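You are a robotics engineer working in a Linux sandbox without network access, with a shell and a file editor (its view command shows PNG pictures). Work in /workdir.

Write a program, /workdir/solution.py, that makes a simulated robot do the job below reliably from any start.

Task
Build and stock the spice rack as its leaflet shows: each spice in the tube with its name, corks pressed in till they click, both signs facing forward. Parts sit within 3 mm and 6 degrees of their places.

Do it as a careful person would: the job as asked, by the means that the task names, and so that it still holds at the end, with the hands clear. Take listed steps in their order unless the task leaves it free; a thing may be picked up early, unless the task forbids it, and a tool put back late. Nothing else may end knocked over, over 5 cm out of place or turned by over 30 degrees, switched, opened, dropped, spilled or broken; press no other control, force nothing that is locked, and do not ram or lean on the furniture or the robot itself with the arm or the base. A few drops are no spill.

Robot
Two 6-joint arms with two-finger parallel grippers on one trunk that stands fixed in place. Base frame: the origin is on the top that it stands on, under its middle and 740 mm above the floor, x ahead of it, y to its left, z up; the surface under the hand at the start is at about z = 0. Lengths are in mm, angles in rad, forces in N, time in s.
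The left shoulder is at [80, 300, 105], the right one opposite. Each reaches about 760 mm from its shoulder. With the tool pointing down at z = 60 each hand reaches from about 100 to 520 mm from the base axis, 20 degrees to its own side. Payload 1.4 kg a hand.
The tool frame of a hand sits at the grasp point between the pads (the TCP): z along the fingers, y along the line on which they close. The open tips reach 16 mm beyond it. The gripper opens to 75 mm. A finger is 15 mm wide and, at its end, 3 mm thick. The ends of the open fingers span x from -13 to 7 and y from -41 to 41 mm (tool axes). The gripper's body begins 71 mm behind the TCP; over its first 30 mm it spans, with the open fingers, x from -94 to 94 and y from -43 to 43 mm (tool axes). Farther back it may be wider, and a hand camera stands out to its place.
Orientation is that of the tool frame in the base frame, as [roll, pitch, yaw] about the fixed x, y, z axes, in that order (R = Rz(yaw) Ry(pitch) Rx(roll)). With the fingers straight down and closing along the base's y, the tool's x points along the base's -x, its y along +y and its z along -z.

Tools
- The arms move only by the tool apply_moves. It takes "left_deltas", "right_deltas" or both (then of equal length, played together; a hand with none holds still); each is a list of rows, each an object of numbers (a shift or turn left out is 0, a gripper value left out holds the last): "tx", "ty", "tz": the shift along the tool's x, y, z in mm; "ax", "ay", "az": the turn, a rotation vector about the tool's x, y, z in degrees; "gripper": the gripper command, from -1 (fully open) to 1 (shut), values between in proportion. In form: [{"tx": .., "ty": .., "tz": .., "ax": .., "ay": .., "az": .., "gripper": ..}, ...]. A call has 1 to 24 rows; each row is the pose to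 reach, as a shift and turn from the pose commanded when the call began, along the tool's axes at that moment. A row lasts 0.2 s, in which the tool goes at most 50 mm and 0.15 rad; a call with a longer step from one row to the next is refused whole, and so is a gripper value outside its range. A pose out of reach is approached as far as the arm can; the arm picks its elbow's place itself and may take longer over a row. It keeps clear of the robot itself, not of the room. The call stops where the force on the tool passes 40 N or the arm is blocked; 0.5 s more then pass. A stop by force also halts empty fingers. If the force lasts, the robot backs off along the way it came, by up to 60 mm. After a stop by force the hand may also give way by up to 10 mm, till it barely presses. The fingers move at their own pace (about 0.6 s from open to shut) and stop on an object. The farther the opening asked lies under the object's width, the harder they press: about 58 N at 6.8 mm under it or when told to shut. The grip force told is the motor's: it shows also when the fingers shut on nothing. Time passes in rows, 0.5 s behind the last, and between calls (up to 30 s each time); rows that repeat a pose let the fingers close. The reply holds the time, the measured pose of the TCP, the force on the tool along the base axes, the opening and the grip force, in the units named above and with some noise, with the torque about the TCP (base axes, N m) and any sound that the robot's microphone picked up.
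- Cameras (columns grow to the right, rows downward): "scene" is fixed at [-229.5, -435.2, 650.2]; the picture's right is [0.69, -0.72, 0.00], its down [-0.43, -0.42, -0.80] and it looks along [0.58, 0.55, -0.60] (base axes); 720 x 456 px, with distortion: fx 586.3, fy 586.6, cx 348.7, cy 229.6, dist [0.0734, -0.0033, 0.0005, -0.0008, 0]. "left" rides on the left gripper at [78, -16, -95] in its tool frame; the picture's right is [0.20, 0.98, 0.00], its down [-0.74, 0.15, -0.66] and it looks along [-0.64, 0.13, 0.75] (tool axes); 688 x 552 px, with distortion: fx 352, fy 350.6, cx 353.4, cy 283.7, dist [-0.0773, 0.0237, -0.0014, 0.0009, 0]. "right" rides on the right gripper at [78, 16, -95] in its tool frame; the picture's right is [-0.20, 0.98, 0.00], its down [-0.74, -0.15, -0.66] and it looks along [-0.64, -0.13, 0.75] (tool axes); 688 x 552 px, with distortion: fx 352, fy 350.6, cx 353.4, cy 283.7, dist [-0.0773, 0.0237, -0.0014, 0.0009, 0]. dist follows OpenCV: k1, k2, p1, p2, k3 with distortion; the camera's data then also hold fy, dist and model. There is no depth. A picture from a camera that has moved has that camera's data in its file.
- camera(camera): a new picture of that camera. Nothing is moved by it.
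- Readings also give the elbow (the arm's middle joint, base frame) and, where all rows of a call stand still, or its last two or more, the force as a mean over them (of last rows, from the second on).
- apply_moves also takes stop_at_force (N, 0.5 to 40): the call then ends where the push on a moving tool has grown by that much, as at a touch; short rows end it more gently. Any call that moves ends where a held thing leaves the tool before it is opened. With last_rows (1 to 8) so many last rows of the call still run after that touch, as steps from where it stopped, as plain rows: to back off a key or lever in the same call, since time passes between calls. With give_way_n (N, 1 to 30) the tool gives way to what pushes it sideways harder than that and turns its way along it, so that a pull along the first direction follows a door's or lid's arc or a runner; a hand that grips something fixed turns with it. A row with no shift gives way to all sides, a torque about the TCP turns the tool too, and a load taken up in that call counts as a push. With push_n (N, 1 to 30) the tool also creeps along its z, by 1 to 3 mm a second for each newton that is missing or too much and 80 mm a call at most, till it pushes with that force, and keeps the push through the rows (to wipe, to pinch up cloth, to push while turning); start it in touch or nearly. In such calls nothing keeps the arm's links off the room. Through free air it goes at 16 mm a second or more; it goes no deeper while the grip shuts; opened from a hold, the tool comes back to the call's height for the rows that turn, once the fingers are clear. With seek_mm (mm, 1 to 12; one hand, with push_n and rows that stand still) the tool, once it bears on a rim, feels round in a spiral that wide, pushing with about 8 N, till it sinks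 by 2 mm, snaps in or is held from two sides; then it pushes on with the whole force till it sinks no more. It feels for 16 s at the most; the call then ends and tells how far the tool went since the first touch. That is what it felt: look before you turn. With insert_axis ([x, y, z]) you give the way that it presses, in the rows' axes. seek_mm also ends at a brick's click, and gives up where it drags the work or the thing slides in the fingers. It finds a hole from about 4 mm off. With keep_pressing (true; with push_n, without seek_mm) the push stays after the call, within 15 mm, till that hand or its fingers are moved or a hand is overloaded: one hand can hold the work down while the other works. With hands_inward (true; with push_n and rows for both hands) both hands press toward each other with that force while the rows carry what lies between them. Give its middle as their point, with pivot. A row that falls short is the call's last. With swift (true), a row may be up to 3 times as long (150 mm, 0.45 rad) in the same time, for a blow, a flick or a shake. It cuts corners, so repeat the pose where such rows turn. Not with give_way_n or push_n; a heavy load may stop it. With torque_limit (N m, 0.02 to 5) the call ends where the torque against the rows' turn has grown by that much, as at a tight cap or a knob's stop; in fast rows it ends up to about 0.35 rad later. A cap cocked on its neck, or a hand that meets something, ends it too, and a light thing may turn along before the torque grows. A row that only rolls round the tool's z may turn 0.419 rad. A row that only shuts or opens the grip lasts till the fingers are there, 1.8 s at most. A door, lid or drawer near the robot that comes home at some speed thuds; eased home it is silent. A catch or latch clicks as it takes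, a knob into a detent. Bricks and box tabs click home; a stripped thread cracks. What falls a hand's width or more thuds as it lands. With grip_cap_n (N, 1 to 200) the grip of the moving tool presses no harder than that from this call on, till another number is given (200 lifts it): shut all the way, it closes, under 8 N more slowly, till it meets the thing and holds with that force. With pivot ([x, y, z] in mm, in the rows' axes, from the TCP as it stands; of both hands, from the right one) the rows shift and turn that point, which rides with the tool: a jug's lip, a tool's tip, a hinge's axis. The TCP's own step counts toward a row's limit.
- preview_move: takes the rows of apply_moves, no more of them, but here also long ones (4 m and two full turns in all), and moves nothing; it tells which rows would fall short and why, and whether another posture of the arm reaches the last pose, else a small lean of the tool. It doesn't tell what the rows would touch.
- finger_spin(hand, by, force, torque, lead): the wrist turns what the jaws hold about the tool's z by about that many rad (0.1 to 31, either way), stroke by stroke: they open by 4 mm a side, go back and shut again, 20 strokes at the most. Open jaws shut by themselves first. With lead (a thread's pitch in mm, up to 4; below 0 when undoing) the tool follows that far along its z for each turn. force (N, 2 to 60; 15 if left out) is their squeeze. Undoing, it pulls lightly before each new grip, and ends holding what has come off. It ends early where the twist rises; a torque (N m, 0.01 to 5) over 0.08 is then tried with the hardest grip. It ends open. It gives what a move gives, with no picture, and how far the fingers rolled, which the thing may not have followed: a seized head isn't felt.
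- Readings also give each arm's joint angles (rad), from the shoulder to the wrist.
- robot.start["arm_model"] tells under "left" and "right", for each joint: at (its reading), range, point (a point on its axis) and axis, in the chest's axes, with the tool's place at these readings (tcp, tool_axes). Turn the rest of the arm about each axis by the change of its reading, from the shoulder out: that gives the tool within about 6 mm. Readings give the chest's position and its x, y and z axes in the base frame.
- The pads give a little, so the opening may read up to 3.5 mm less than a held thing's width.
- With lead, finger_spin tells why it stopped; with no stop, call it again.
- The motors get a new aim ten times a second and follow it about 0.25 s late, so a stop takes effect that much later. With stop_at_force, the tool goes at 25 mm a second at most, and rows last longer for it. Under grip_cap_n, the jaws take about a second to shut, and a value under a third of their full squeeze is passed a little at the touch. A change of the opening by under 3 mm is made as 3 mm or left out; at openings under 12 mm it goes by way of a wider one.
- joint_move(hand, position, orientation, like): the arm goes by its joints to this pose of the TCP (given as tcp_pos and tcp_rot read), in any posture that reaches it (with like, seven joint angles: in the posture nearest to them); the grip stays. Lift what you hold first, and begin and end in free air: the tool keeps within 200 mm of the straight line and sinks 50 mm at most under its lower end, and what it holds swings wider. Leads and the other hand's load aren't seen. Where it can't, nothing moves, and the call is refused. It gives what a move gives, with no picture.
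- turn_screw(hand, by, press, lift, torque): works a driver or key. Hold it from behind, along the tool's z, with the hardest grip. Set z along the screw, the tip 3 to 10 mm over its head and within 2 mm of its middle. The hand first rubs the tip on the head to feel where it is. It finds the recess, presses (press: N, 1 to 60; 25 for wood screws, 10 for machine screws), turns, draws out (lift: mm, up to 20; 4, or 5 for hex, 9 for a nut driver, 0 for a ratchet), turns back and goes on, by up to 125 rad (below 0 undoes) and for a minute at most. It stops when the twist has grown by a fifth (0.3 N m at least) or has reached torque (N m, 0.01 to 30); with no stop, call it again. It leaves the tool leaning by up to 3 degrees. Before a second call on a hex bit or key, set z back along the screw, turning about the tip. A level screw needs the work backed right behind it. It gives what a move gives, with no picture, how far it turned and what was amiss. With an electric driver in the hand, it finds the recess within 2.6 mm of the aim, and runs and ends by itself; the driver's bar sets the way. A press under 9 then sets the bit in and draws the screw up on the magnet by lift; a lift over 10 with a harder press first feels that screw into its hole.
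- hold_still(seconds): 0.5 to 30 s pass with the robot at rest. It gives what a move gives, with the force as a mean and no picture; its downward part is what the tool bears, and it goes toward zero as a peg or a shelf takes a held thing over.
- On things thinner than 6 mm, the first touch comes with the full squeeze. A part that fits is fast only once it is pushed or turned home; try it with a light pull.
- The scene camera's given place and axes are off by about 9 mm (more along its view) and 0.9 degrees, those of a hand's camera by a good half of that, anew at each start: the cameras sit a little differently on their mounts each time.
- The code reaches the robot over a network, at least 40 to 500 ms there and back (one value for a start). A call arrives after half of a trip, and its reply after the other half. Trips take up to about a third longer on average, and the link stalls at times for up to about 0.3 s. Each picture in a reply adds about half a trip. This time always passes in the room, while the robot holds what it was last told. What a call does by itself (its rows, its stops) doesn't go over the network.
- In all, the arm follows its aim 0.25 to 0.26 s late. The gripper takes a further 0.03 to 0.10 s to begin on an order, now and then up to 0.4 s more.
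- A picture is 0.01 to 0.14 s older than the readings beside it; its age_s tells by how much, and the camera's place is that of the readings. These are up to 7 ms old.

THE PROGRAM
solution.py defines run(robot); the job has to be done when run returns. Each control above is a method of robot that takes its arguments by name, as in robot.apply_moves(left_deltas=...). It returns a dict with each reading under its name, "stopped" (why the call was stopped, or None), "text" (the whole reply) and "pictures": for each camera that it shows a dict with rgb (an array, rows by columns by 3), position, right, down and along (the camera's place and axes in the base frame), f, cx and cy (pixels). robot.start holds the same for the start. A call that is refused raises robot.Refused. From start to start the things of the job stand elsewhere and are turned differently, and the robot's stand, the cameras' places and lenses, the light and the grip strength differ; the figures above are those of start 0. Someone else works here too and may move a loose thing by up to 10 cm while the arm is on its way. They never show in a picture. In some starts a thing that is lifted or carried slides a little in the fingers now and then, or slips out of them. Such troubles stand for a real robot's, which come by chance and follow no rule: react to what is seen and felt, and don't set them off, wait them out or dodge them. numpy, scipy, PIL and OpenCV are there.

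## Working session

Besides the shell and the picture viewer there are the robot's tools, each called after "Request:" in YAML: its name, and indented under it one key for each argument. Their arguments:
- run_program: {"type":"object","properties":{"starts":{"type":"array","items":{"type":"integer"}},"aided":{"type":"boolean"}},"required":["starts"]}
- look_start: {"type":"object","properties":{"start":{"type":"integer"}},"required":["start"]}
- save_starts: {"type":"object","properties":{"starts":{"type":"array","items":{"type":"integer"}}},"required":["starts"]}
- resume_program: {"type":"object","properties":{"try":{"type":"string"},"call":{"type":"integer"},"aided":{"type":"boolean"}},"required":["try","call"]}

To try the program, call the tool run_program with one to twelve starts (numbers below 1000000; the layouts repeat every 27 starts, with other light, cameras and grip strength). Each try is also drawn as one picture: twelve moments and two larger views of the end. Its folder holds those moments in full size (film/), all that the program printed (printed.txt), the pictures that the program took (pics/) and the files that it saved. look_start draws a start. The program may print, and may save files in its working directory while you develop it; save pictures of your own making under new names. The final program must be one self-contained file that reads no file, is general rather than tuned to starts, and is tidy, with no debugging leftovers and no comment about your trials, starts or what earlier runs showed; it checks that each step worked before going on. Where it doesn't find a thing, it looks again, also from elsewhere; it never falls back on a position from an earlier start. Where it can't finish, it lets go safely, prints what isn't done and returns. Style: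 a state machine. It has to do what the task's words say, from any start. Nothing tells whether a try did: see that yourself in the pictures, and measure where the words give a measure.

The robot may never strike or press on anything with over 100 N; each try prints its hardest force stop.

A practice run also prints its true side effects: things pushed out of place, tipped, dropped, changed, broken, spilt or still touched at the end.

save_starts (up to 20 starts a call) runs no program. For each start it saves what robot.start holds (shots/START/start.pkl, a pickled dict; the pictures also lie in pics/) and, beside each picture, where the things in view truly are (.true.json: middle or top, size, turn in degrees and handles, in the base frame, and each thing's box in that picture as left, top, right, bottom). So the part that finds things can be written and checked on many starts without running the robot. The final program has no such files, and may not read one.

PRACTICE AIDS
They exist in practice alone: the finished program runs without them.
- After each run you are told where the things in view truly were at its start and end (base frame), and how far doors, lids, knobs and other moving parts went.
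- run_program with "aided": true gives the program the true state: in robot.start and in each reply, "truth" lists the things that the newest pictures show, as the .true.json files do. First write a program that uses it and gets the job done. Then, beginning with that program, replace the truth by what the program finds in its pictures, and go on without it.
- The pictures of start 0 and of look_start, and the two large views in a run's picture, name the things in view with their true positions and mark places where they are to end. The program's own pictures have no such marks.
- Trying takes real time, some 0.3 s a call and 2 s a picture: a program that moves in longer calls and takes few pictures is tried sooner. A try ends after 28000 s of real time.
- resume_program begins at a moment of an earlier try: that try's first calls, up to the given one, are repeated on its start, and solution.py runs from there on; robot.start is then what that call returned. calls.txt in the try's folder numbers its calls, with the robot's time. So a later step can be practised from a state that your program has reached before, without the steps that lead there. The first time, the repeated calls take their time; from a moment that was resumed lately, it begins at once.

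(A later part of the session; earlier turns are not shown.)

```bash
cd /workdir && cat lib/70_arm.py lib/75_bench.py
```

```text
# ---------------------------------------------------------------------------------------------
# An arm
# ---------------------------------------------------------------------------------------------

MOST_ROWS = 24
SHAKE = np.array([0.6, 1, -1, 0.7, -0.7, 0.6]) * DEG


class Trouble(Exception):
    """A step didn't work."""


class Stopped(Trouble):
    """The robot ended a move early."""


def floats(values):
    return [float(v) for v in values]


def drawn_back(T, out, up, back, lean):
    """A tool pose that is higher, farther back from the direction out and leaning more (in degrees)."""
    return pose(turn(np.cross(out, Z) * lean * DEG) @ T[:3, :3], T[:3, 3] + up * Z - back * out)


class Arm:
    """Moves an arm to true poses. q holds its joint readings and aim the joint angles that it was last told.

    barred lists the joint angles that it can't take, and shunned those at which the present part gave trouble.
    """

    def __init__(self, robot, hand):
        self.robot, self.hand = robot, hand
        self.heard = ""
        self.note(robot.start)
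        self.aim = self.q
        self.bias = np.zeros(6)
        self.anchored = False
        self.barred, self.shunned = [], []
        self.calibration = Calibration(hand, np.eye(4))
        self.last_picture = None

    def note(self, reply):
        R = Rotation.from_euler("xyz", reply[f"{self.hand}_tcp_rot"]).as_matrix()
        self.q = inverse(self.hand, pose(R, reply[f"{self.hand}_tcp_pos"]))
        self.gap = reply[f"{self.hand}_finger_gap"]
        self.heard += str(reply.get("heard", ""))
        return reply

    def flange(self, q):
        return links(self.hand, q)[-1]

    @property
    def T(self):
        return self.calibration.tool(self.q)

    def angles(self, T):
        q = self.calibration.angles(T)
        if q is None:
            raise Trouble(f"a pose is out of the {self.hand} arm's reach")
        return q

    def anchor(self):
        """Tells the arm to stay where it is, so that its command is known exactly."""
        T, aim = self.flange(self.q), self.q
        side = -SIDE[self.hand]
        like = np.insert(self.q * [side, 1, 1, 1, side, side] + [0, 0, 0, 0, math.pi / 2, 0], 2, 0)
        with contextlib.suppress(self.robot.Refused):
            reply = self.note(self.robot.joint_move(hand=self.hand, position=floats(T[:3, 3]), like=floats(like),
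                                                    orientation=floats(Rotation.from_matrix(T[:3, :3]).as_euler("xyz"))))
            self.aim, self.anchored = aim, not reply["stopped"]

    def rows(self, aims):
        back = inv(self.flange(self.aim))
        steps = (untwist(back @ self.flange(q)) / [1, 1, 1, DEG, DEG, DEG] for q in aims)
        return [dict(zip(("tx", "ty", "tz", "ax", "ay", "az"), floats(step))) for step in steps]

    def can_reach(self, q):
        """Asks whether the arm may go to these joint angles, and bars them if not."""
        rows = self.rows(np.linspace(self.aim, q, 7)[1:])
        refused = "no clear posture" in self.robot.preview_move(**{f"{self.hand}_deltas": rows})["text"]
        if refused:
            self.barred.append(q)
        return not refused

    def play(self, aims, grip=None, **options):
        """Plays one row for each set of joint angles."""
        aims = np.clip(aims, JOINT_LOW, JOINT_HIGH)
        for first in range(0, len(aims), MOST_ROWS):
            some = aims[first:first + MOST_ROWS]
            rows = self.rows(some)
            if grip is not None:
                rows[0]["gripper"] = float(grip)
            reply = self.note(self.robot.apply_moves(**{f"{self.hand}_deltas": rows}, **options))
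            self.aim = some[-1]
            fell_short = "short by" in reply["text"]
            if fell_short:
                self.barred.append(aims[-1])
            if fell_short or reply["stopped"]:
                self.aim, self.anchored = self.q, False
                raise Stopped(f"the {self.hand} arm didn't get through: {reply['stopped'] or 'it fell short'}")

    def follow(self, way, pace=0.8):
        """Goes through joint angles, starting and ending gently."""
        way = np.array([self.aim, *(q + self.bias for q in way)])
        fine = np.vstack([way[:1]] + [np.linspace(a, b, 9)[1:] for a, b in zip(way, way[1:])])
        steps = [untwist(inv(self.flange(a)) @ self.flange(b)) for a, b in zip(fine, fine[1:])]
        along = np.r_[0, np.cumsum([max(norm(s[:3]) / 45, norm(s[3:]) / 0.135, 1e-6) for s in steps])] / pace
        n = math.ceil(along[-1]) + 2
        speed = np.minimum(1, np.minimum(np.arange(n) + 1, n - np.arange(n)) / 3)
        marks = np.cumsum(speed) / speed.sum() * along[-1]
        self.play(np.array([np.interp(marks, along, joint) for joint in fine.T]).T)

    def slide(self, T, pace=0.2):
        """Goes along the straight line to a pose."""
        here = self.calibration.tool(self.aim - self.bias)
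        count = 2 + int(norm(T[:3, 3] - here[:3, 3]) / 15)
        self.follow([self.angles(between(here, T, (k + 1) / count)) for k in range(count)], pace)

    def ease(self, T, rows=8, shake=1.2, force=ORIGIN, point=ORIGIN):
        """Goes straight to a pose in so many rows, with a fading shake that frees the joints from their friction.

        With a force, the aims lie as far beyond the pose as makes a point on the tool press with that force.
        """
        end = self.angles(T) + self.bias + force @ jacobian(self.hand, self.q, point) / STIFFNESS
        if np.abs(end - self.aim).max() > 2.5 * DEG * rows:
            raise Trouble(f"the {self.hand} arm is too far from where it should be")
        aims = np.linspace(self.aim, end, rows + 1)[1:]
        shake *= np.clip(berth(self.hand, end, self.gap) / 25 - 0.2, 0, 1)
        k = np.arange(MOST_ROWS)
        self.play(aims[np.minimum(k, rows - 1)] + (shake * (-1) ** k * (1 - k / k[-1]))[:, None] * SHAKE)

    def settle(self, T, point=ORIGIN, tolerance=0.5):
        """Brings a point on the tool to where T has it, in free air, and learns the arm's bias on the way."""
        def miss():
            return norm((apply(T, point) - apply(self.T, point)) * [1, 1, 0.5])

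        for attempt in range(3):
            if miss() < tolerance and (attempt or norm(untwist(inv(T) @ self.T)[3:]) < 0.4 * DEG):
                return
            if attempt:
                self.bias = np.clip(self.bias + 0.6 * (self.aim - self.q - self.bias), -1.5 * DEG, 1.5 * DEG)
            self.ease(T)
        if miss() > 4:
            self.shunned.append(self.q)
            self.bias = np.zeros(6)
            raise Trouble(f"something is in the {self.hand} arm's way")

    def wait(self):
        self.play([self.aim] * 2)

    def open_to(self, gap):
        self.play([self.aim], grip=1 - 2 * gap / OPEN)

    def shut(self, squeeze):
        self.play([self.aim], grip=1, grip_cap_n=squeeze)
        self.wait()

    def snapshot(self):
        return self.robot.camera(camera=self.hand)["pictures"][self.hand]

    def picture(self):
        self.last_picture = Picture(self.snapshot(), self.calibration, self.gap)
        self.q = self.last_picture.q
        return self.last_picture

    def view(self, q):
        """A stand-in for the picture that the camera would take at these joint angles."""
        self.last_picture.clear_mask()
        view = copy.copy(self.last_picture)
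        view.T = self.calibration.camera(q)
        return view

    def rise(self):
        """Goes up and back from where it starts, leaning as its wrist requires."""
        T, out = self.T, rot_z(self.q[0]) @ X
        steps = ((20, 0, 1), (45, 0, 6), (70, 8, 12), (95, 25, 18), (110, 45, 22))
        self.follow([self.angles(drawn_back(T, out, *step)) for step in steps], 0.6)

    def find_camera(self):
        """Finds where the camera sits on the hand, from the fingers at several openings. Returns the fit's support."""
        shots = []
        for gap in (OPEN, OPEN / 2, OPEN / 10):
            self.open_to(gap)
            shots.append((self.snapshot(), self.gap, inv(self.flange(self.q))))
        told = twist(np.mean([untwist(back @ told_pose(data)) for data, _, back in shots], 0))
        self.calibration = Calibration(self.hand, told)
        return fit_mount(self.calibration, [Picture(data, self.calibration, gap) for data, gap, _ in shots])



# ---------------------------------------------------------------------------------------------
# The bench and what is on it
# ---------------------------------------------------------------------------------------------

TABLE_LOW, TABLE_HIGH = (-20, -480), (680, 800)
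TABLE_POINTS = grid(*(np.arange(a + 15, b, 25) for a, b in zip(TABLE_LOW, TABLE_HIGH)), [15])
LABEL = grid(np.arange(-18, 19, 6), [-46.5], [6, 8, 14, 16])
HALF_TURN = pose(rot_z(math.pi))
SIGN_SPREAD = np.array([1, 0.4, 0.7, 0.5 * DEG, 0.4 * DEG, 0.4 * DEG])
SIGN_LEANS = np.linspace(-4.5, 4.5, 11) * DEG
RACK_SPREADS = ((2.5, 2.5, 1.5, 0.3, 0.3, 0.4), (7, 7, 2, 0.3, 0.3, 2))


def assembly(placed):
    """One shape out of several, each given with its place."""
    solids = [Solid(s.centre + at, s.half, s.round) for shape, at in placed for s in shape.solids]
    return Shape(solids, [shape.edges + np.r_[at, 0, 0, 0] for shape, at in placed])


def level_spreads(shape, T, reaches):
    """The spreads for a thing that rests on the level, within about each of the reaches of a pose."""
    turning = 0 if shape.round and stands_upright(T) else 1 / shape.radius / DEG
    return [(reach, reach, min(reach, 2.5), 0.5, 0.5, reach * turning) for reach in reaches]


def farthest_shift(shape, A, B):
    return norm(apply(A, shape.cloud) - apply(B, shape.cloud)).max()


@dataclass
class Verdict:
    miss: float
    on_base: np.ndarray


class Bench:
    """What is known about the things on the table. The pose of a thing that hasn't been found is None.

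    An arm sees the rack a little differently from each posture. The poses of the rack's parts follow the
    latest look, while rack is the level pose of the base that every look starts from.
    """

    def __init__(self):
        self.parts = kit()
        self.base, self.rail = self.step(1) + self.step(3)
        self.stands = stands()
        self.scenery = list(fixtures())
        self.clutter = []
        self.rack = None
        self.unseen = np.ones(len(TABLE_POINTS))
        self.empty_places = []

    def step(self, number):
        return [part for part in self.parts if part.step == number]

    def things(self, *but):
        return [thing for thing in (*self.parts, *self.stands, *self.scenery) if thing.T is not None and thing not in but]

    def obstacles(self, *but):
        """The things, and what is better kept clear of as well: clutter, a lost part's last pose, the tall sign's sway."""
        parts = [part for part in self.parts if part not in but]
        ghosts = [Thing(part.name, part.shape, part.last_pose) for part in parts if part.T is None and part.last_pose is not None]
        halos = [Thing(part.name, HEADER_HALO, part.T) for part in parts if part.T is not None and part.shape is HEADER]
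        return self.things(*but) + self.clutter + ghosts + halos

    def seat(self, part):
        return self.base.T @ part.seat

    def is_seated(self, part):
        return norm((part.T - self.seat(part))[:3, 3]) < 3

    def ends(self, part):
        """Where a part is, and where it has to go."""
        return np.array([part.middle(), apply(self.rack @ part.seat, part.shape.middle)])

    def centre(self):
        """The middle of the work."""
        return np.mean([300 * X] + [part.middle() for part in self.parts if part.T is not None], 0)

    def over_seat(self, part, point):
        return bool(part.host and part.host.fitted) and point is not None and norm((point - self.seat(part)[:3, 3])[:2]) < 20

    def frame(self):
        """The wooden parts of the rack, as far as it is built."""
        return [part for part in self.parts if part is self.base or part.fitted and part.step <= 3]

    def outline(self, holder):
        """The shape by which the rack or a stand is known."""
        if holder is self.base:
            return assembly([(part.shape, part.seat[:3, 3]) for part in self.frame()])
        flat = [(part.shape, at) for step, places in holder.places.items() for part, at in zip(self.step(step), places)
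                if not (part.fitted or part.shape.round)]
        return assembly([(holder.shape, ORIGIN), *flat])

    def contents(self, holder):
        """The parts that are in the rack or in a stand."""
        if holder is self.base:
            return [part for part in self.parts[1:] if part.fitted]
        return [part for part in self.parts if part.T is not None and holder.holds(part.T)]

    def move(self, holder, T):
        """Takes it that the rack or a stand is at a pose, with all that is in it."""
        for part in self.contents(holder):
            part.T = T @ (part.seat if part.fitted else inv(holder.T) @ part.T)
        holder.T = T

    def fix_rack(self):
        """Lets later looks start from where the rack was seen last."""
        T = self.base.T
        self.rack = pose(rot_z(math.atan2(T[1, 0], T[0, 0])), T[:3, 3] * [1, 1, 0])
        self.move(self.base, self.rack)

    # Finding things anywhere

    def learn(self, pictures):
        """Calibrates the arms from pictures of the whole table, and finds what stands on it."""
        bundle = Bundle(pictures)
        bundle.solve((30, 20, 10, 6, 3, 2, 1, 0.7))
        bundle.mark_table()
        bundle.solve((3, 1.5, 0.7))
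        overview = Overview(pictures, TABLE_LOW, TABLE_HIGH)
        self.find_holders(overview, 0.3)
        self.find(self.rail, overview, 0.3)
        flat = [thing for thing in (self.base, self.rail, *self.stands) if thing.T is not None]
        bundle.solve((3, 3, 2, 2, 1.5, 1, 1, 0.7, 0.7, 0.7), flat)
        overview = Overview(pictures, TABLE_LOW, TABLE_HIGH)
        self.find_holders(overview)
        for step in (7.5, 2, 7, 5):
            self.find(self.step(step)[0], overview)
        self.scenery += find_leaflets(bundle.points[bundle.sure()], self.things())
        for step in (3, 4, 6):
            self.find(self.step(step)[0], overview)
        self.map_clutter(overview)
        self.note_seen(pictures)

    def look_for(self, part, pictures, radius, keen):
        """Looks for a part within a radius of where it was. A keen look asks less of a likeness."""
        overview = Overview(pictures, TABLE_LOW, TABLE_HIGH)
        self.note_seen(pictures)
        self.find_holders(overview, 0.3 if keen else 0.4)
        if part.last_place is not None and part is not self.base:
            low, high = (part.last_place[:2] + side * (radius + 60 + part.shape.radius) for side in (-1, 1))
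            overview = Overview(pictures, np.maximum(low, TABLE_LOW), np.minimum(high, TABLE_HIGH))
        if part is not self.base:
            self.find(part, overview, 0.35 if keen else 0.45)

    def note_seen(self, pictures):
        for picture in pictures:
            self.unseen *= 1 - 0.5 * view_worth(picture, TABLE_POINTS, self.obstacles())
        for thing in self.things():
            self.unseen[thing.shape.distance(apply(inv(thing.T), TABLE_POINTS)) < 10] = 0

    def find_holders(self, overview, least=0.4):
        """Finds the rack and the stands. One that has been seen before can't have gone far."""
        for holder in (self.base, *self.stands):
            shape, others = self.outline(holder), self.things(holder, *self.contents(holder))
            needed = least
            if holder.T is not None:
                there = examine(overview.pictures, shape, holder.T, others)
                if there.support > 0.5:
                    self.move(holder, there.T)
                if there.support > 0.5 or not there.in_view:
                    continue
                needed = max(least, there.support + 0.1)
            found = overview.matches(from_above(shape, STANDING), 2 if holder is self.base else 1, 3, others)
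            seen = [(score, examine(overview.pictures, shape, T, others, rise=1.5)) for score, T in found
                    if holder.T is None or norm(T[:3, 3] - holder.T[:3, 3]) < 200]
            seen = [(score * sighting.support, sighting.T) for score, sighting in seen if sighting.support > needed]
            if seen:
                T = max(seen, key=lambda pair: pair[0])[1]
                self.move(holder, self.turned_right(T, overview.pictures) if holder is self.base else T)
        if self.base.T is not None:
            self.fix_rack()

    def turned_right(self, T, pictures):
        """Of the two like poses of the base, the one that has the labels in front. The middle label is blue."""
        if self.base.fitted:
            return max(T, T @ HALF_TURN, key=lambda T: T[:3, 0] @ self.rack[:3, 0])
        near = min(T, T @ HALF_TURN, key=lambda T: apply(T, LABEL)[:, 0].mean())
        blue = [tint_at(pictures, BASE, near, self.things(self.base), LABEL + x * X)[1] for x in (0, SOCKET_X[0])]
        return near if blue[0] - blue[1] > 0.35 else near @ HALF_TURN

    def faces_forward(self):
        return self.base.T[0, 1] > 0

    def find(self, part, overview, least=0.45):
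        """Looks for a part, and for the lost ones of its step: in the stands, in its seat, then on the table."""
        lost = [other for other in self.step(part.step) if other.T is None]
        kinds, others = list(dict.fromkeys(other.kind for other in lost)), self.things()

        def likely(kind, places, *reaches):
            seen = (examine(overview.pictures, kind.shape, T, others, *reaches) for T in places)
            return [s for s in seen if s.support > least and self.misses_at(s.T) < 2
                    and min(norm(s.tint - other.tint) for other in lost) < kind.tint_play]

        places = [stand.T @ pose(None, at) for stand in self.stands if stand.T is not None for at in stand.places.get(part.step, ())]
        places = [T for T in places if all(norm((T - other.T)[:3, 3]) > 10 for other in others)]
        seen = [s for kind in kinds for s in likely(kind, places, 1.5)]
        if part in lost and self.over_seat(part, part.last_place) and not part.kind.drop:
            seen += [s for s in likely(part.kind, [self.seat(part)], 1.5, 4) if s.support > 0.55]
        for kind in kinds if len(distinct(seen)) < len(lost) or part.kind is TUBE_KIND else ():
            for rest in kind.rests if part.last_place is not None else kind.rests[:1]:
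                turns = 999 if kind.shape.round and stands_upright(rest) else 2 if kind.reversible or kind.turns == 2 else 1
                seen += likely(kind, [T @ rest for _, T in overview.matches(from_above(kind.shape, rest), turns, 12, others)])
        self.assign(lost, distinct(seen)[:len(lost)])

    def miss(self, part):
        """Notes that a part isn't where it was taken to be."""
        self.empty_places.append(part.T[:3, 3])
        part.lose()

    def misses_at(self, T):
        return sum(norm(T[:3, 3] - place) < 15 for place in self.empty_places)

    def assign(self, parts, sightings):
        """Gives each sighting to the part whose tint it has."""
        choices = itertools.permutations(parts, len(sightings))
        best = min(choices, key=lambda chosen: sum(norm(part.tint - seen.tint) ** 2 for part, seen in zip(chosen, sightings)))
        for part, seen in zip(best, sightings):
            part.T = seen.T

    def map_clutter(self, overview):
        heights = np.maximum(overview.heights(), 18 * overview.coloured())
        for thing in self.things():
            level = heights if thing.name == "leaflet" else np.minimum(heights, thing.middle()[2])
            margin = 45 if thing.name == "arm foot" else 20
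            heights[thing.shape.distance(apply(inv(thing.T), np.dstack([overview.xy, level]))) < margin] = 0
        patches, _ = ndimage.label(heights)
        heights[np.bincount(patches.ravel())[patches] < 45] = 0
        self.clutter = [Thing("clutter", Clutter(overview.low, heights), np.eye(4))]

    # Looking closely

    def spot(self, picture, part, T, reaches):
        """The pose of a part that should be within about the reaches of T, or None if it isn't."""
        for holder in (self.base, *self.stands) if part.kind.cant else ():
            if holder.holds(T):
                return self.spot_sign(picture, part, holder, apply(inv(holder.T), T[:3, 3]))
        found, fit = locate_widely(picture, part.shape, T, level_spreads(part.shape, T, reaches), self.things(part),
                                   pose(None, apply(T, part.shape.middle)))
        return T if fit.count < 25 else found if fit.support > part.kind.likeness and abs(found[2, 3] - T[2, 3]) < 10 else None

    def spot_sign(self, picture, sign, holder, foot):
        """A sign shows too little of itself from the side, so it is found by the block that it stands in."""
        held = self.locate_holder(picture, holder, apply(holder.T, foot), RACK_SPREADS[:1])
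        upright = holder.T @ pose(None, foot)
        found, fit = self.locate_sign(picture, sign, upright)
        return found if fit.count >= 25 and fit.support > 0.45 else upright if held else None

    def locate_sign(self, picture, sign, T):
        """Fits a sign that stands in a slot at that pose, but for its lean."""
        fits = (locate([picture], sign.shape, T @ pose(rot_x(lean)), SIGN_SPREAD, self.things(sign)) for lean in SIGN_LEANS)
        return max(fits, key=lambda found: found[1].support * min(found[1].count, 50))

    def locate_holder(self, picture, holder, near, spreads, others=()):
        """Fits the rack or a stand, most closely around a point. Returns False if the picture shows that it is gone."""
        own = self.frame() if holder is self.base else [holder, *(part for part in self.contents(holder) if not part.shape.round)]
        T, fit = locate_widely(picture, self.outline(holder), holder.T, spreads, [*self.things(*own), *others], pose(None, near))
        if fit.support > 0.4:
            self.move(holder, T)
        return fit.support > 0.4 or fit.count < 60

    def locate_rack(self, picture, near, others=()):
        self.move(self.base, self.rack)
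        return self.locate_holder(picture, self.base, near, RACK_SPREADS, others)

    def tube_sway(self, picture, tube, others):
        """How far the mouth of a tube in the rack is off its place."""
        spread = np.array([0.5, 0.5, 0.2, 0.8 * DEG, 0.8 * DEG, 0])
        T, fit = locate([picture], TUBE, tube.T, spread, [*self.things(tube), *others], (4, 2))
        return (apply(T, TUBE.height * Z) - apply(tube.T, TUBE.height * Z)) * [1, 1, 0] * (fit.support > 0.3)

    def judge(self, parts, pictures):
        """For each fitted part that the pictures show: how far it is off its seat at best, and its pose on the base."""
        verdicts = {}
        for picture in pictures:
            self.locate_rack(picture, np.mean([part.middle() for part in parts], 0))
            for part in parts:
                loose = bool(part.kind.drop)
                spread = (3, 3, 1.5, 3, 3, 0) if loose else (1, 1, 2.5, 2.5, 1.5, 0)
                T, fit = (self.locate_sign(picture, part, part.T) if part.kind.cant
                          else locate_widely(picture, part.shape, part.T, [spread], self.things(part), part.T))
                miss = 0.0 if loose else norm(apply(T, part.shape.middle) - part.middle())
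                if fit.count >= (15 if loose else 35):
                    verdict = Verdict(miss if fit.support > (0.25 if loose else 0.5) else math.inf, inv(self.base.T) @ T)
                    verdicts[part] = min(verdict, verdicts.get(part, verdict), key=lambda verdict: verdict.miss)
        return verdicts

    def site(self, part, T, things, rise=None):
        """The site of a part at a pose. The fingers may come close to the tube that it goes into."""
        if self.over_seat(part, T[:3, 3]) and part.host.shape is TUBE:
            things = [thing for thing in things if thing is not part.host]
        return Site(part, T, things, rise)

    def seat_site(self, part, things):
        """Where a part has to go. For the base that is where it lay, but turned to face forward."""
        kind = part.kind
        if part is self.base:
            return Site(part, max(self.rack, self.rack @ HALF_TURN, key=lambda T: T[0, 1]), things, 20)
        return self.site(part, shifted(self.seat(part), kind.drop * Z), things, kind.entry - kind.drop + HOVER)
```

```bash
cd /workdir && cat lib/60_parts.py lib/80_plan.py
```

```text
# ---------------------------------------------------------------------------------------------
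# The parts of the job
# ---------------------------------------------------------------------------------------------

STANDING = np.eye(4)


@dataclass(eq=False)
class Grip:
    """A way to hold a part: the tool's pose in the part's frame."""
    shape: Shape
    tool: np.ndarray
    width: float
    opening: float
    cost: float
    give: float = 4.5
    exit_angles: tuple = (0, 30, -30, 60, -60, 85, -85)

    def fits(self, gap):
        """Whether the shut fingers stand as far apart as they would on the part."""
        return self.holds(gap) and self.width - self.give < gap < self.width + 2.5

    def holds(self, gap):
        """Whether there is anything between the shut fingers."""
        return gap > min(self.width / 3, 4)

    def as_taken(self, tool):
        """The grip that comes of shutting at this pose: the pads centre the part and square it up."""
        x, _, z, _, tilt, _ = untwist(inv(self.tool) @ tool)
        return replace(self, tool=self.tool @ twist([x, 0, z, 0, tilt, 0]))

    def exits(self):
        """The straight moves that take the fingers off the part, in tool axes."""
        found = []
        for way in (rot_y(angle * DEG) @ -Z for angle in self.exit_angles):
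            for distance in range(40, 125, 5):
                tool = self.tool @ pose(None, distance * way)
                if palm_clearance(self.shape, tool) < 8:
                    break
                if self.shape.distance(apply(tool, np.vstack(FINGER_PIECES[:2]))).min() > 10:
                    found.append(distance * way)
                    break
        return found


def make_grip(shape, point, heading, tilt, width, cost, floor=-math.inf, play=9.0, depth=14.0):
    """A grip on a point that lies so deep between the fingers, which reach no lower than floor."""
    R = rot_z(heading * DEG) @ rot_y(math.pi - tilt * DEG)
    T = pose(R, point - R @ [-2, 0, 16 - depth])
    T[2, 3] += max(0.0, floor - apply(T, FINGER_PIECES[0])[:, 2].min())
    return Grip(shape, T, width, min(OPEN, width + 2 * play), cost)


def leaning_grips(shape, point, heading, tilts, best_tilt, width, **options):
    return [make_grip(shape, point, heading, tilt, width, abs(tilt - best_tilt) / 25, **options) for tilt in tilts]


def fallen(shape):
    """The pose of a thing that has fallen over about its y."""
    return pose(rot_y(90 * DEG), (-shape.height / 2, 0, shape.solids[0].half[0]))


def fallen_grips(shape, height, width):
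    """Grips on a fallen thing at so far from its foot. Those that lean towards its top can stand it up again."""
    rest = fallen(shape)
    grips = (make_grip(shape, apply(rest, height * Z), heading, tilt * side, width, 2.5 + abs(tilt - 28) / 25, 0, depth=8)
             for (heading, side), tilt in itertools.product(((0, -1), (180, 1)), range(0, 43, 7)))
    return [replace(grip, tool=inv(rest) @ grip.tool) for grip in grips]


def palm_clearance(shape, tool):
    """How near the palm comes to a part between the fingers."""
    return shape.distance(apply(tool, PALM_SECTION)).min()


def header_grips():
    """Grips by the faces, from above or from a side, each with the fingers as far in as the palm allows."""
    grips = []
    for heading, tilt, off in itertools.product((0, 180), range(-60, 101, 10), (0, 15, 30)):
        places = ((side * off, 0, z) for z in range(95, 165, 5) for side in (1, -1))
        tried = (make_grip(HEADER, p, heading, tilt, 3, off / 15 + abs(tilt) / 40, play=11) for p in places)
        grips += itertools.islice((grip for grip in tried if palm_clearance(HEADER, grip.tool) > 10), 1)
    return grips


@dataclass(eq=False)
class Kind:
    """How a sort of part is handled."""
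    shape: Shape
    grips: list
    turns: int                      # in how many turns about its z it looks alike
    entry: float = 0.0              # how far over its seat it meets the rim
    pushes: tuple = ()              # the forces that are tried to seat it
    drop: float = 0.0               # how far over its seat it is let go
    squeeze: float = 200.0          # the most that it bears
    rests: tuple = (STANDING,)      # the poses in which it can stay on the table
    reversible: bool = False        # whether its two ends are alike
    leans: tuple = (0.0,)           # how it may lean on its way into a slot or out of one
    cant: float = 0.0               # by how much one corner is lowered to find a slot
    sweep: float = 0.0              # how far that corner is moved to find the slot's end
    doubt: float = 4.0              # how far over its seat it may seem to be when it is home
    likeness: float = 0.4           # the least share of its edges that a close look has to show
    tint_play: float = 0.35         # how far off its tint may look

    def alike(self, T):
        poses = [T @ pose(rot_z(2 * math.pi * k / self.turns)) for k in range(self.turns)]
        if self.reversible and abs(T[2, 2]) < 0.7:
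            poses += [P @ pose(rot_x(math.pi), self.shape.height * Z) for P in poses]
        return poses


def rolling_kind(shape, grips, height, **options):
    """The kind of a round part, which is taken so far from its foot if it has fallen over."""
    return Kind(shape, grips + fallen_grips(shape, height, grips[0].width), 24, rests=(STANDING, fallen(shape)), **options)


def stick_kind(shape):
    floor = shape.height - 20
    grips = leaning_grips(shape, (floor + 12) * Z, 0, range(0, 71, 7), 20, 12, floor=floor, play=11)
    return rolling_kind(shape, grips, floor + 9, entry=101, drop=104 - floor, reversible=True)


def rail_grips():
    """Grips across the rail, best at its middle."""
    return [make_grip(RAIL, (x, 0, 6), 0, tilt, 48, abs(tilt - 5) / 25 + abs(x) / 13, 2, play=11, depth=7)
            for x in (0, -22, 22, -44, 44) for tilt in range(-42, 43, 7)]


def base_grips():
    """Grips on a wall between two sockets, with a finger in each."""
    grips = (make_grip(BASE, (x, side * (tilt / 6 - 2.5), 15), 90 * side, tilt, 33, abs(tilt) / 10, 12.5, play=7, depth=2)
             for x, side, tilt in itertools.product((-26, 26), (-1, 1), (-8, 0, 8)))
    return [replace(grip, give=11, exit_angles=(0,)) for grip in grips]


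BASE_KIND = Kind(BASE, base_grips(), 1, likeness=0.55)
UPRIGHT_KIND = Kind(UPRIGHT, leaning_grips(UPRIGHT, 48 * Z, 90, range(0, 50, 7), 20, 12, floor=20, play=10)
                    + fallen_grips(UPRIGHT, 49, 46), 2, 11, (12,), rests=(STANDING, fallen(UPRIGHT)), reversible=True)
RAIL_KIND = Kind(RAIL, rail_grips(), 2, 12, (12,), likeness=0.6)
TUBE_KIND = rolling_kind(TUBE, leaning_grips(TUBE, 91 * Z, 0, range(-42, 71, 7), 20, 28, floor=77), 90,
                         entry=72, pushes=(5,), tint_play=0.55)
CORK_KIND = rolling_kind(CORK, leaning_grips(CORK, 19 * Z, 0, range(-42, 50, 7), 14, 30, floor=11.5, depth=7), 18,
                         entry=10.5, pushes=(12, 20, 26, 32), tint_play=0.2)
BARK_KIND, PODS_KIND, STALK_KIND = map(stick_kind, (BARK, PODS, STALK))
PRICE_KIND = Kind(PRICE, leaning_grips(PRICE, (0, -5, 31), 90, range(40, 61, 5), 50, 60, floor=18), 1, 12, (3,),
                  squeeze=10, rests=(), cant=6 * DEG, sweep=2)
HEADER_KIND = Kind(HEADER, header_grips(), 1, 12, (4,), rests=(), leans=(0.0, 5 * DEG, -5 * DEG),
                   cant=6 * DEG, sweep=5, doubt=6)


@dataclass(eq=False)
class Thing:
    name: str
    shape: Shape
    T: np.ndarray = None
    last_pose: np.ndarray = None
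    last_place: np.ndarray = None

    def middle(self):
        return apply(self.T, self.shape.middle)

    def holds(self, T):
        """Whether a thing at that pose has its foot in this one."""
        return self.T is not None and self.shape.distance(apply(inv(self.T), T[:3, 3])) < 0

    def lose(self):
        self.last_place, self.last_pose, self.T = self.middle(), self.T, None


class Part(Thing):
    """A part of the kit. Its seat is given in the frame of the base, and its host is the part that it goes into.

    It is put in once the hand has seated it, and fitted once it has also been seen there.
    """

    def __init__(self, name, kind, step, tint, seat=ORIGIN, host=None):
        super().__init__(name, kind.shape)
        self.kind, self.step, self.tint, self.host = kind, step, np.array(tint), host
        self.seat = pose(None, seat)
        self.put_in = self.fitted = False


class Stand(Thing):
    """A block in which parts wait. It has places for them by their steps."""

    def __init__(self, name, shape, places):
        super().__init__(name, shape)
        self.places = places


def kit():
    """The parts, with their steps in the leaflet and their tints."""
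    base = Part("rack base", BASE_KIND, 1, (-0.54, -0.94))
    uprights = [Part(f"{side} upright", UPRIGHT_KIND, 2, (-0.50, -1.01), (x, 0, 11), base)
                for side, x in (("left", -MORTISE_X), ("right", MORTISE_X))]
    rail = Part("top rail", RAIL_KIND, 3, (-0.39, -0.76), (0, 0, 70), base)
    bands = {"red": (-0.64, -1.01), "blue": (0.03, 0.21), "green": (0.08, -0.47)}
    tubes = [Part(f"{colour} tube", TUBE_KIND, 4, tint, (x, 0, 10), rail) for (colour, tint), x in zip(bands.items(), SOCKET_X)]
    sticks = (("cinnamon", BARK_KIND, (-0.51, -0.97)), ("vanilla", PODS_KIND, (-0.29, -0.69)), ("lemongrass", STALK_KIND, (-0.11, -0.76)))
    spices = [Part(name, kind, 5, tint, tube.seat[:3, 3] + 4 * Z, tube) for (name, kind, tint), tube in zip(sticks, tubes)]
    corks = [Part(f"cork of the {tube.name}", CORK_KIND, 6, (-0.31, -0.76), tube.seat[:3, 3] + 94.5 * Z, tube) for tube in tubes]
    signs = [Part("price sign", PRICE_KIND, 7, (-0.28, -0.90), (0, -SLOT_Y, 10), base),
             Part("header sign", HEADER_KIND, 7.5, (-0.17, -0.42), (0, SLOT_Y, 10), base)]
    return [base, *uprights, rail, *tubes, *spices, *corks, *signs]


def stands():
    return [Stand("card stand", CARD_STAND, {2: [(-28, -5, 6), (28, -5, 6)], 7: [(0, -72, 5)], 7.5: [(0, 69, 5)]}),
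            Stand("filling stand", FILLING_STAND, {step: [(x, y, 5) for y in (-90, 0, 90)] for step, x in ((4, -30), (5, 30))})]

# ---------------------------------------------------------------------------------------------
# Planning
# ---------------------------------------------------------------------------------------------

ROOMY = 25.0
LINK_RADIUS = 38.0
HOVER = 7.0
CRUISE = 150.0
RELEASE_PLAY = 6.0
LOOSE_GAP = 14.0
AWKWARD = 9.0
PARKING_SWING = 50.0
JOINT_LEVER = np.array([450, 400, 400, 300, 300, 150])


@functools.cache
def fixtures():
    """The feet of the arms and the post between them."""
    feet = [Thing("arm foot", Shape([cylinder(90, 0, 150), box(72, 200, 0, 20)]), pose(None, shoulder(hand) * [1, 1, 0]))
            for hand in SIDE]
    return (*feet, Thing("post", Shape([cylinder(124, 0, 55), cylinder(80, 0, 400)]), pose(None, -12 * X)))


def parking(hand):
    return inverse(hand, polar_pose(hand, PARKING_SWING * SIDE[hand], 220, 260, 35))


@functools.cache
def other_arm(hand):
    """The room that the other arm takes up while it is parked."""
    frame = pose(rot_z(-PARKING_SWING * SIDE[hand] * DEG), shoulder(hand) * [1, -1, 0])
    return Thing("parked arm", Shape([box(530, 140, 150, 560, 65)]), frame)


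def clearance(points, things, limit=ROOMY):
    """How near the points come to the things, up to a limit."""
    low, high = points.min(0), points.max(0)
    for thing in things:
        middle = thing.middle()
        if math.dist(middle, np.minimum(np.maximum(middle, low), high)) < thing.shape.radius + limit:
            limit = min(limit, thing.shape.distance((points - thing.T[:3, 3]) @ thing.T[:3, :3]).min())
    return limit


class Posture:
    """Where an arm's hand, its links and its load are at given joint angles."""

    def __init__(self, arm, q, gap, load=None):
        self.q = q
        self.T = arm.calibration.tool(q)
        self.hand = apply(self.T, hand_cloud(arm.hand, round(gap)))
        self.points = self.hand if load is None else np.vstack([self.hand, apply(self.T, load)])
        self.lowest = self.points[:, 2].min()
        self.berth = berth(arm.hand, q, gap, load)
        self.neighbour = other_arm(arm.hand)
        frames = links(arm.hand, q + arm.calibration.offsets)
        start, elbow, wrist = (frame[:3, 3] + arm.calibration.shift for frame in frames[1:4])
        motor = apply(frames[4], [[0, 0, 0], [-30, 0, 0], [-58, 0, 0]]) + arm.calibration.shift
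        self.bones = np.vstack([np.linspace(start, elbow, 9)[4:], np.linspace(elbow, wrist, 9), motor])

    def clearance(self, things):
        """How near they come to the things and to the table, which the fingertips may nearly touch."""
        things = (*things, self.neighbour)
        tips = self.lowest + 8 * (self.lowest > -3)
        table = min(tips, self.hand[2 * len(FINGER_PIECES[0]):, 2].min(), self.bones[:, 2].min() - LINK_RADIUS)
        return min(clearance(self.points, things), clearance(self.bones, things, ROOMY + LINK_RADIUS) - LINK_RADIUS, table)


def elbow_room(q):
    """How far the joints are from their ends, and the elbow from being stretched."""
    return min(joint_room(q), q[2] - 0.45)


def count_near(q, others):
    return sum(np.abs(q - other).max() < 5 * DEG for other in others)


def stroke_cost(arm, A, B, gap, things):
    """How awkward it is for the hand to go straight from one pose to another; without bound if it can't."""
    ends = []
    for P in (A, B):
        q = inverse(arm.hand, P)
        q = None if q is None or elbow_room(q) < -4 * DEG else arm.calibration.angles(P)
        if q is None or elbow_room(q) < 1.5 * DEG or count_near(q, arm.barred):
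            return math.inf
        ends.append(q)
    clear, near = ROOMY, math.inf
    for q in np.linspace(*ends, 2 + int(norm(B[:3, 3] - A[:3, 3]) / 25)):
        posture = Posture(arm, q, gap)
        clear, near = min(clear, posture.clearance(things)), min(near, posture.berth)
        if clear < 1.5 or near < -4:
            return math.inf
    return (3 * math.exp(-min(map(elbow_room, ends)) / (3 * DEG)) + 2 * max(0.0, 1.0 - ends[0][2])
            + 0.3 * np.abs(ends[0][4:]).sum() + 8 * math.exp(-clear / 5) + 12 * math.exp(-near / 9)
            + 5 * sum(count_near(q, arm.shunned) for q in ends))


@dataclass
class Hold:
    """An arm with a grip on a part at a pose.

    The part comes and goes by rise, leaning by lean at the top; the empty hand comes and goes by way of back.
    nudge and cant put the part a little off the pose, in its own frame, while it is feeling for its seat.
    """
    arm: Arm
    grip: Grip
    T: np.ndarray
    rise: float
    lean: float = 0.0
    back: np.ndarray = None
    cost: float = math.inf
    nudge: tuple = (0.0, 0.0, 0.0)
    cant: float = 0.0

    def tool(self, height=0.0):
        """The tool's pose while the part is so high over its place."""
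        R = rot_x(self.lean * max(height, 0) / self.rise) @ rot_y(self.cant)
        return shifted(self.T @ pose(R, self.nudge), height * Z) @ self.grip.tool

    def part_pose(self):
        """Where the held part is now."""
        return self.arm.T @ inv(self.grip.tool)

    def height(self):
        """How high the held part is over its place."""
        return self.part_pose()[2, 3] - self.T[2, 3]

    def foot(self):
        """The foot of the held part, in tool axes."""
        return inv(self.grip.tool)[:3, 3]

    def outside(self):
        return shifted(self.tool(), self.back)

    def best_cant(self, most):
        """The greatest cant up to so much, either way, that the arm has room for."""
        def merit(cant):
            ends = [self.arm.calibration.angles(replace(self, cant=cant).tool(height)) for height in (5, self.rise)]
            return -math.inf if any(q is None for q in ends) else abs(cant) + min(*map(elbow_room, ends), 3 * DEG)

        return max(most * np.array([1, -1, 0.6, -0.6, 0.3, -0.3]), key=merit)

    def allowed(self):
        """Whether the robot agrees to those of its poses that lie near its own body."""
        poses = (self.tool(), self.tool(self.rise), self.outside())
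        postures = [Posture(self.arm, self.arm.angles(T), self.grip.opening) for T in poses]
        return all(self.arm.can_reach(p.q) for p in postures if p.berth < 50)

    def rate(self, opening, things):
        """Chooses the empty hand's way and sets the cost."""
        tool = self.tool()
        lift = stroke_cost(self.arm, tool, self.tool(self.rise), self.grip.width, things) + abs(self.lean) / (4 * DEG)
        for n, way in enumerate(self.grip.exits):
            back = tool[:3, :3] @ way
            if self.cost > lift + 0.5 * n and back[2] > -5:
                cost = max(lift, stroke_cost(self.arm, tool, shifted(tool, back), opening, things)) + 0.2 * n
                if cost < self.cost:
                    self.cost, self.back = cost, back


class Site:
    """A pose at which a part is taken or, given a rise, left. It knows the best hold for each arm and grip."""

    def __init__(self, part, T, things, rise=None):
        self.T, self.things = T, things
        self.placing = rise is not None
        self.rise = rise if self.placing else self.way_out(part.shape)
        self.poses, self.leans = part.kind.alike(T), part.kind.leans
        self.holds = {}

    def way_out(self, shape):
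        """How far a part has to be lifted to be free of what is around it."""
        heights = range(20, 130, 6)
        return next((h for h in heights if clearance(apply(self.T, shape.cloud) + h * Z, self.things) > 6), heights[0])

    def usable(self, pairs):
        return pairs

    def hold(self, arm, grip):
        if (arm, grip) not in self.holds:
            holds = [Hold(arm, grip, T, self.rise, lean) for T in self.poses for lean in self.leans]
            for hold in holds:
                hold.rate(grip.width + 2 * RELEASE_PLAY if self.placing else grip.opening, self.things)
            self.holds[arm, grip] = min(holds, key=lambda hold: hold.cost)
        return self.holds[arm, grip]


class InHand:
    """Stands in for the site of a part that is held already."""

    def __init__(self, hold):
        self.held = replace(hold, cost=0.0)

    def usable(self, pairs):
        """The present arm and grip, if they belong with these."""
        arm, grip = self.held.arm, self.held.grip
        belongs = any(other is arm and alike.tool[:3, 1] @ grip.tool[:3, 1] > 0.5 for other, alike in pairs)
        return [(arm, grip)] if belongs else []

    def hold(self, *_):
        return self.held


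@dataclass
class Leg:
    """One trip of a part in one grip."""
    pick: Hold
    place: Hold
    cost: float


def best_leg(start, end, pairs):
    """The best of the arms and grips to go from one site to another, or None."""
    best = None
    for arm, grip in sorted(start.usable(pairs), key=lambda pair: pair[1].cost):
        bound = best.cost if best else math.inf
        cost = grip.cost
        for site in (start, end):
            if cost < bound:
                cost += site.hold(arm, grip).cost
        if cost < bound:
            best = Leg(start.hold(arm, grip), end.hold(arm, grip), cost)
    return best


def stations(part, things, away_from=()):
    """Free sites on the table where a part can be put down; first those with room, and away from some points."""
    rng = np.random.default_rng(0)
    rests = part.kind.rests or (STANDING,)
    found = []
    for x, y in grid(range(140, 420, 28), range(-380, 620, 28)):
        T = pose(rot_z(rng.uniform(0, 2 * math.pi)), (x, y, 0)) @ rests[rng.integers(len(rests))]
        luck = rng.uniform(0, 25)
        if 170 < min(math.dist((x, y), shoulder(hand)[:2]) for hand in SIDE) < 420:
            room = clearance(apply(T, part.shape.cloud), things, 60)
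            apart = min([250] + [math.dist((x, y), point[:2]) for point in away_from])
            if room > 14:
                found.append((room + luck + 0.4 * apart, T))
    return [Site(part, T, things, 20) for _, T in sorted(found, key=lambda f: -f[0])[:90]]


def grip_families(arms, kind):
    """Sets of arms and grips that can follow one another. A part that can't stand alone stays between the fingers."""
    if kind.rests:
        return [list(itertools.product(arms, kind.grips))]
    return [[(arm, grip) for grip in kind.grips if side * grip.tool[1, 1] > 0] for arm in arms for side in (-1, 1)]


def regrip_way(old, new, things):
    """Joint angles that take loosened fingers from one hold on a standing sign to another; or None."""
    way = []
    for share in np.linspace(0, 1, 13)[1:]:
        tool = between(old.grip.tool, new.grip.tool, share)
        while palm_clearance(old.grip.shape, tool) < 8:
            tool = tool @ pose(None, -2 * Z)
        T = old.T @ tool
        if old.grip.shape.distance(apply(tool, 8 * Z)) > 0 or stroke_cost(old.arm, T, T, LOOSE_GAP, things) == math.inf:
            return None
        way.append(old.arm.angles(T))
    return way


def trip_cost(legs):
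    return sum(leg.cost for leg in legs) + sum(2 if stands_upright(leg.pick.T) else 5 for leg in legs[1:])


def plan_trip(arms, part, start, end, things):
    """The legs that take a part from one site to another, by way of the table if need be; or None."""
    direct = best_leg(start, end, list(itertools.product(arms, part.kind.grips)))
    if direct and direct.cost < AWKWARD:
        return [direct]

    def joined(*legs):
        fine = all(legs) and (part.kind.rests or all(regrip_way(a.place, b.pick, things) for a, b in zip(legs, legs[1:])))
        return [list(legs)] if fine else []

    trips = joined(direct)
    spots = stations(part, things)
    for pairs in grip_families(arms, part.kind):
        firsts, lasts = ([pair for pair in site.usable(pairs) if site.hold(*pair).cost < math.inf] for site in (start, end))
        reached, leading = [], []
        for n, station in enumerate(spots if firsts and lasts else ()):
            first, last = best_leg(start, station, firsts), best_leg(station, end, lasts)
            reached += [(first, station)] if first else []
            leading += [(last, station)] if last else []
            trips += joined(first, last)
            if trips and n >= max(10, 8 * min(map(trip_cost, trips)) - 70):
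                break
        for (first, one), (last, other) in itertools.product(reached[:6], leading[:6]) if not trips else ():
            trips += joined(first, best_leg(one, other, pairs), last)
    return min(trips, key=trip_cost, default=None)


def plan_aside(arms, part, start, things, away_from):
    """The one leg that puts a part down somewhere on the table, as a list; or None."""
    pairs = [pair for pair in start.usable(list(itertools.product(arms, part.kind.grips))) if start.hold(*pair).cost < math.inf]
    legs = (best_leg(start, station, pairs) for station in stations(part, things, away_from))
    legs = list(itertools.islice(filter(None, legs), 4))
    return [min(legs, key=lambda leg: leg.cost + 3 * (not stands_upright(leg.place.T)))] if legs else None


def raised(arm, q):
    """Joint angles at which the hand is higher than at q, nearer to its arm and leaning more."""
    T = arm.calibration.tool(q)
    out = rot_z(q[0]) @ X
    for step in grid([25, 60, 110, 170], [-60, 0, 22, 45, 100], [0, 14, 35]):
        yield arm.calibration.angles(drawn_back(T, out, *step))
    for back in (15, 35, 60, 100):
        yield arm.calibration.angles(T @ pose(None, -back * Z))


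def scattered(arm, q):
    """Joint angles at which the hand is anywhere near where it is at q, but no lower."""
    T, rng = arm.calibration.tool(q), np.random.default_rng(len(arm.shunned))
    for reach in np.linspace(8, 120, 60):
        shift, turning = reach * rng.uniform((-1, -1, 0), 1), reach / 300 * rng.uniform(-1, 1, 3)
        yield arm.calibration.angles(pose(turn(turning) @ T[:3, :3], T[:3, 3] + shift))


def overhead(arm, a, b):
    """Joint angles high over the table on the way from a to b."""
    for share, out, height, tilt in grid([0, 0.5, 1], [220, 300], [220, 300], [30, 55]):
        q = (a + share * (b - a)) / DEG
        yield arm.calibration.angles(polar_pose(arm.hand, q[0], out, height, tilt, q[5]))


def route(arm, goal, things, load=None):
    """Joint angles to go through, ending at the goal; or None. The way is as high and as roomy as can be had."""
    ends = [Posture(arm, q, arm.gap, load) for q in (arm.q, goal)]
    tight = [end.clearance(things) for end in ends]

    def free(q, room, floor, slope):
        """Near its ends, the way may be as tight as they are."""
        posture = Posture(arm, q, arm.gap, load)
        near = 30
        for end, end_room in zip(ends, tight):
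            away = posture.T[:3, 3] - end.T[:3, 3]
            room = min(room, end_room - 2 + 0.15 * norm(away))
            floor = min(floor, end.lowest - 4 + slope * norm(away[:2]))
            near = min(near, end.berth - 2 + 0.15 * norm(away))
        return posture.lowest >= floor and posture.berth >= near and posture.clearance(things) >= room

    def length(a, b):
        return np.abs(b - a) @ JOINT_LEVER

    def open_between(a, b, *needs):
        n = math.ceil(length(a, b) / 25)
        return all(free(a + (b - a) * k / n, *needs) for k in sorted(range(1, n), key=lambda k: k % 4))

    vias = [*raised(arm, arm.q), *raised(arm, goal), *overhead(arm, arm.q, goal)]
    for needs in ((20, CRUISE, 1.5), (9, CRUISE, 1.5), (20, 115, 0.4), (20, 0, 0), (9, 0, 0), (4, 0, 0)):
        if needs[0] < 9:
            vias += [*scattered(arm, arm.q), *scattered(arm, goal)]
        nodes = [arm.q, goal] + [q for q in vias if q is not None and elbow_room(q) > 2 * DEG and free(q, *needs)]
        queue, done = [(0.0, 0.0, [0])], set()
        for _ in range(500):
            while queue and queue[0][2][-1] in done:
                heapq.heappop(queue)
            if not queue:
                break
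            _, cost, way = heapq.heappop(queue)
            here = nodes[way[-1]]
            if len(way) > 1 and not open_between(nodes[way[-2]], here, *needs):
                continue
            if way[-1] == 1:
                return [nodes[n] for n in way[1:]]
            done.add(way[-1])
            for n, there in enumerate(nodes):
                so_far = cost + length(here, there) + 60
                heapq.heappush(queue, (so_far + 1.3 * length(there, goal) + 60 * (n != 1), so_far, way + [n]))
    return None


@functools.cache
def lookouts(hand):
    """Joint angles from which an arm can look down on the table."""
    tried = np.random.default_rng(0).uniform((-105, 150, 170, 0, -110, -35), (105, 540, 330, 70, 110, 35), (2000, 6))
    found = (inverse(hand, polar_pose(hand, *numbers)) for numbers in tried)
    return [q for q in found if q is not None and elbow_room(q) > 5 * DEG]


def view_worth(picture, points, things=()):
    """How well a picture shows each point, from 0 to 1."""
    return in_sight(picture, points, things) * np.clip(1.8 - norm(points - picture.T[:3, 3]) / 330, 0, 1)


def choose_lookouts(arms, points, weights, things, count, load=None):
    """Arms and joint angles from which the weighted points are best seen, in a handy order."""
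    options = [(arm, q) for arm in arms for q in lookouts(arm.hand)]
    worth = np.array([view_worth(arm.view(q), points) for arm, q in options])
    checked, chosen = set(), []
    while len(chosen) < count and (gain := worth @ weights).max() > 0:
        n = gain.argmax()
        arm, q = options[n]
        if n in checked:
            chosen.append((arm, q))
            weights = weights * (1 - 0.5 * worth[n])
            worth[n] = 0
        else:
            checked.add(n)
            posture = Posture(arm, q, arm.gap, load)
            free = posture.lowest > CRUISE and posture.berth > 50 and posture.clearance(things) >= ROOMY
            worth[n] = view_worth(arm.view(q), points, things) if free else 0
    return sorted(chosen, key=lambda option: (option[0].hand, option[1][0]))
```

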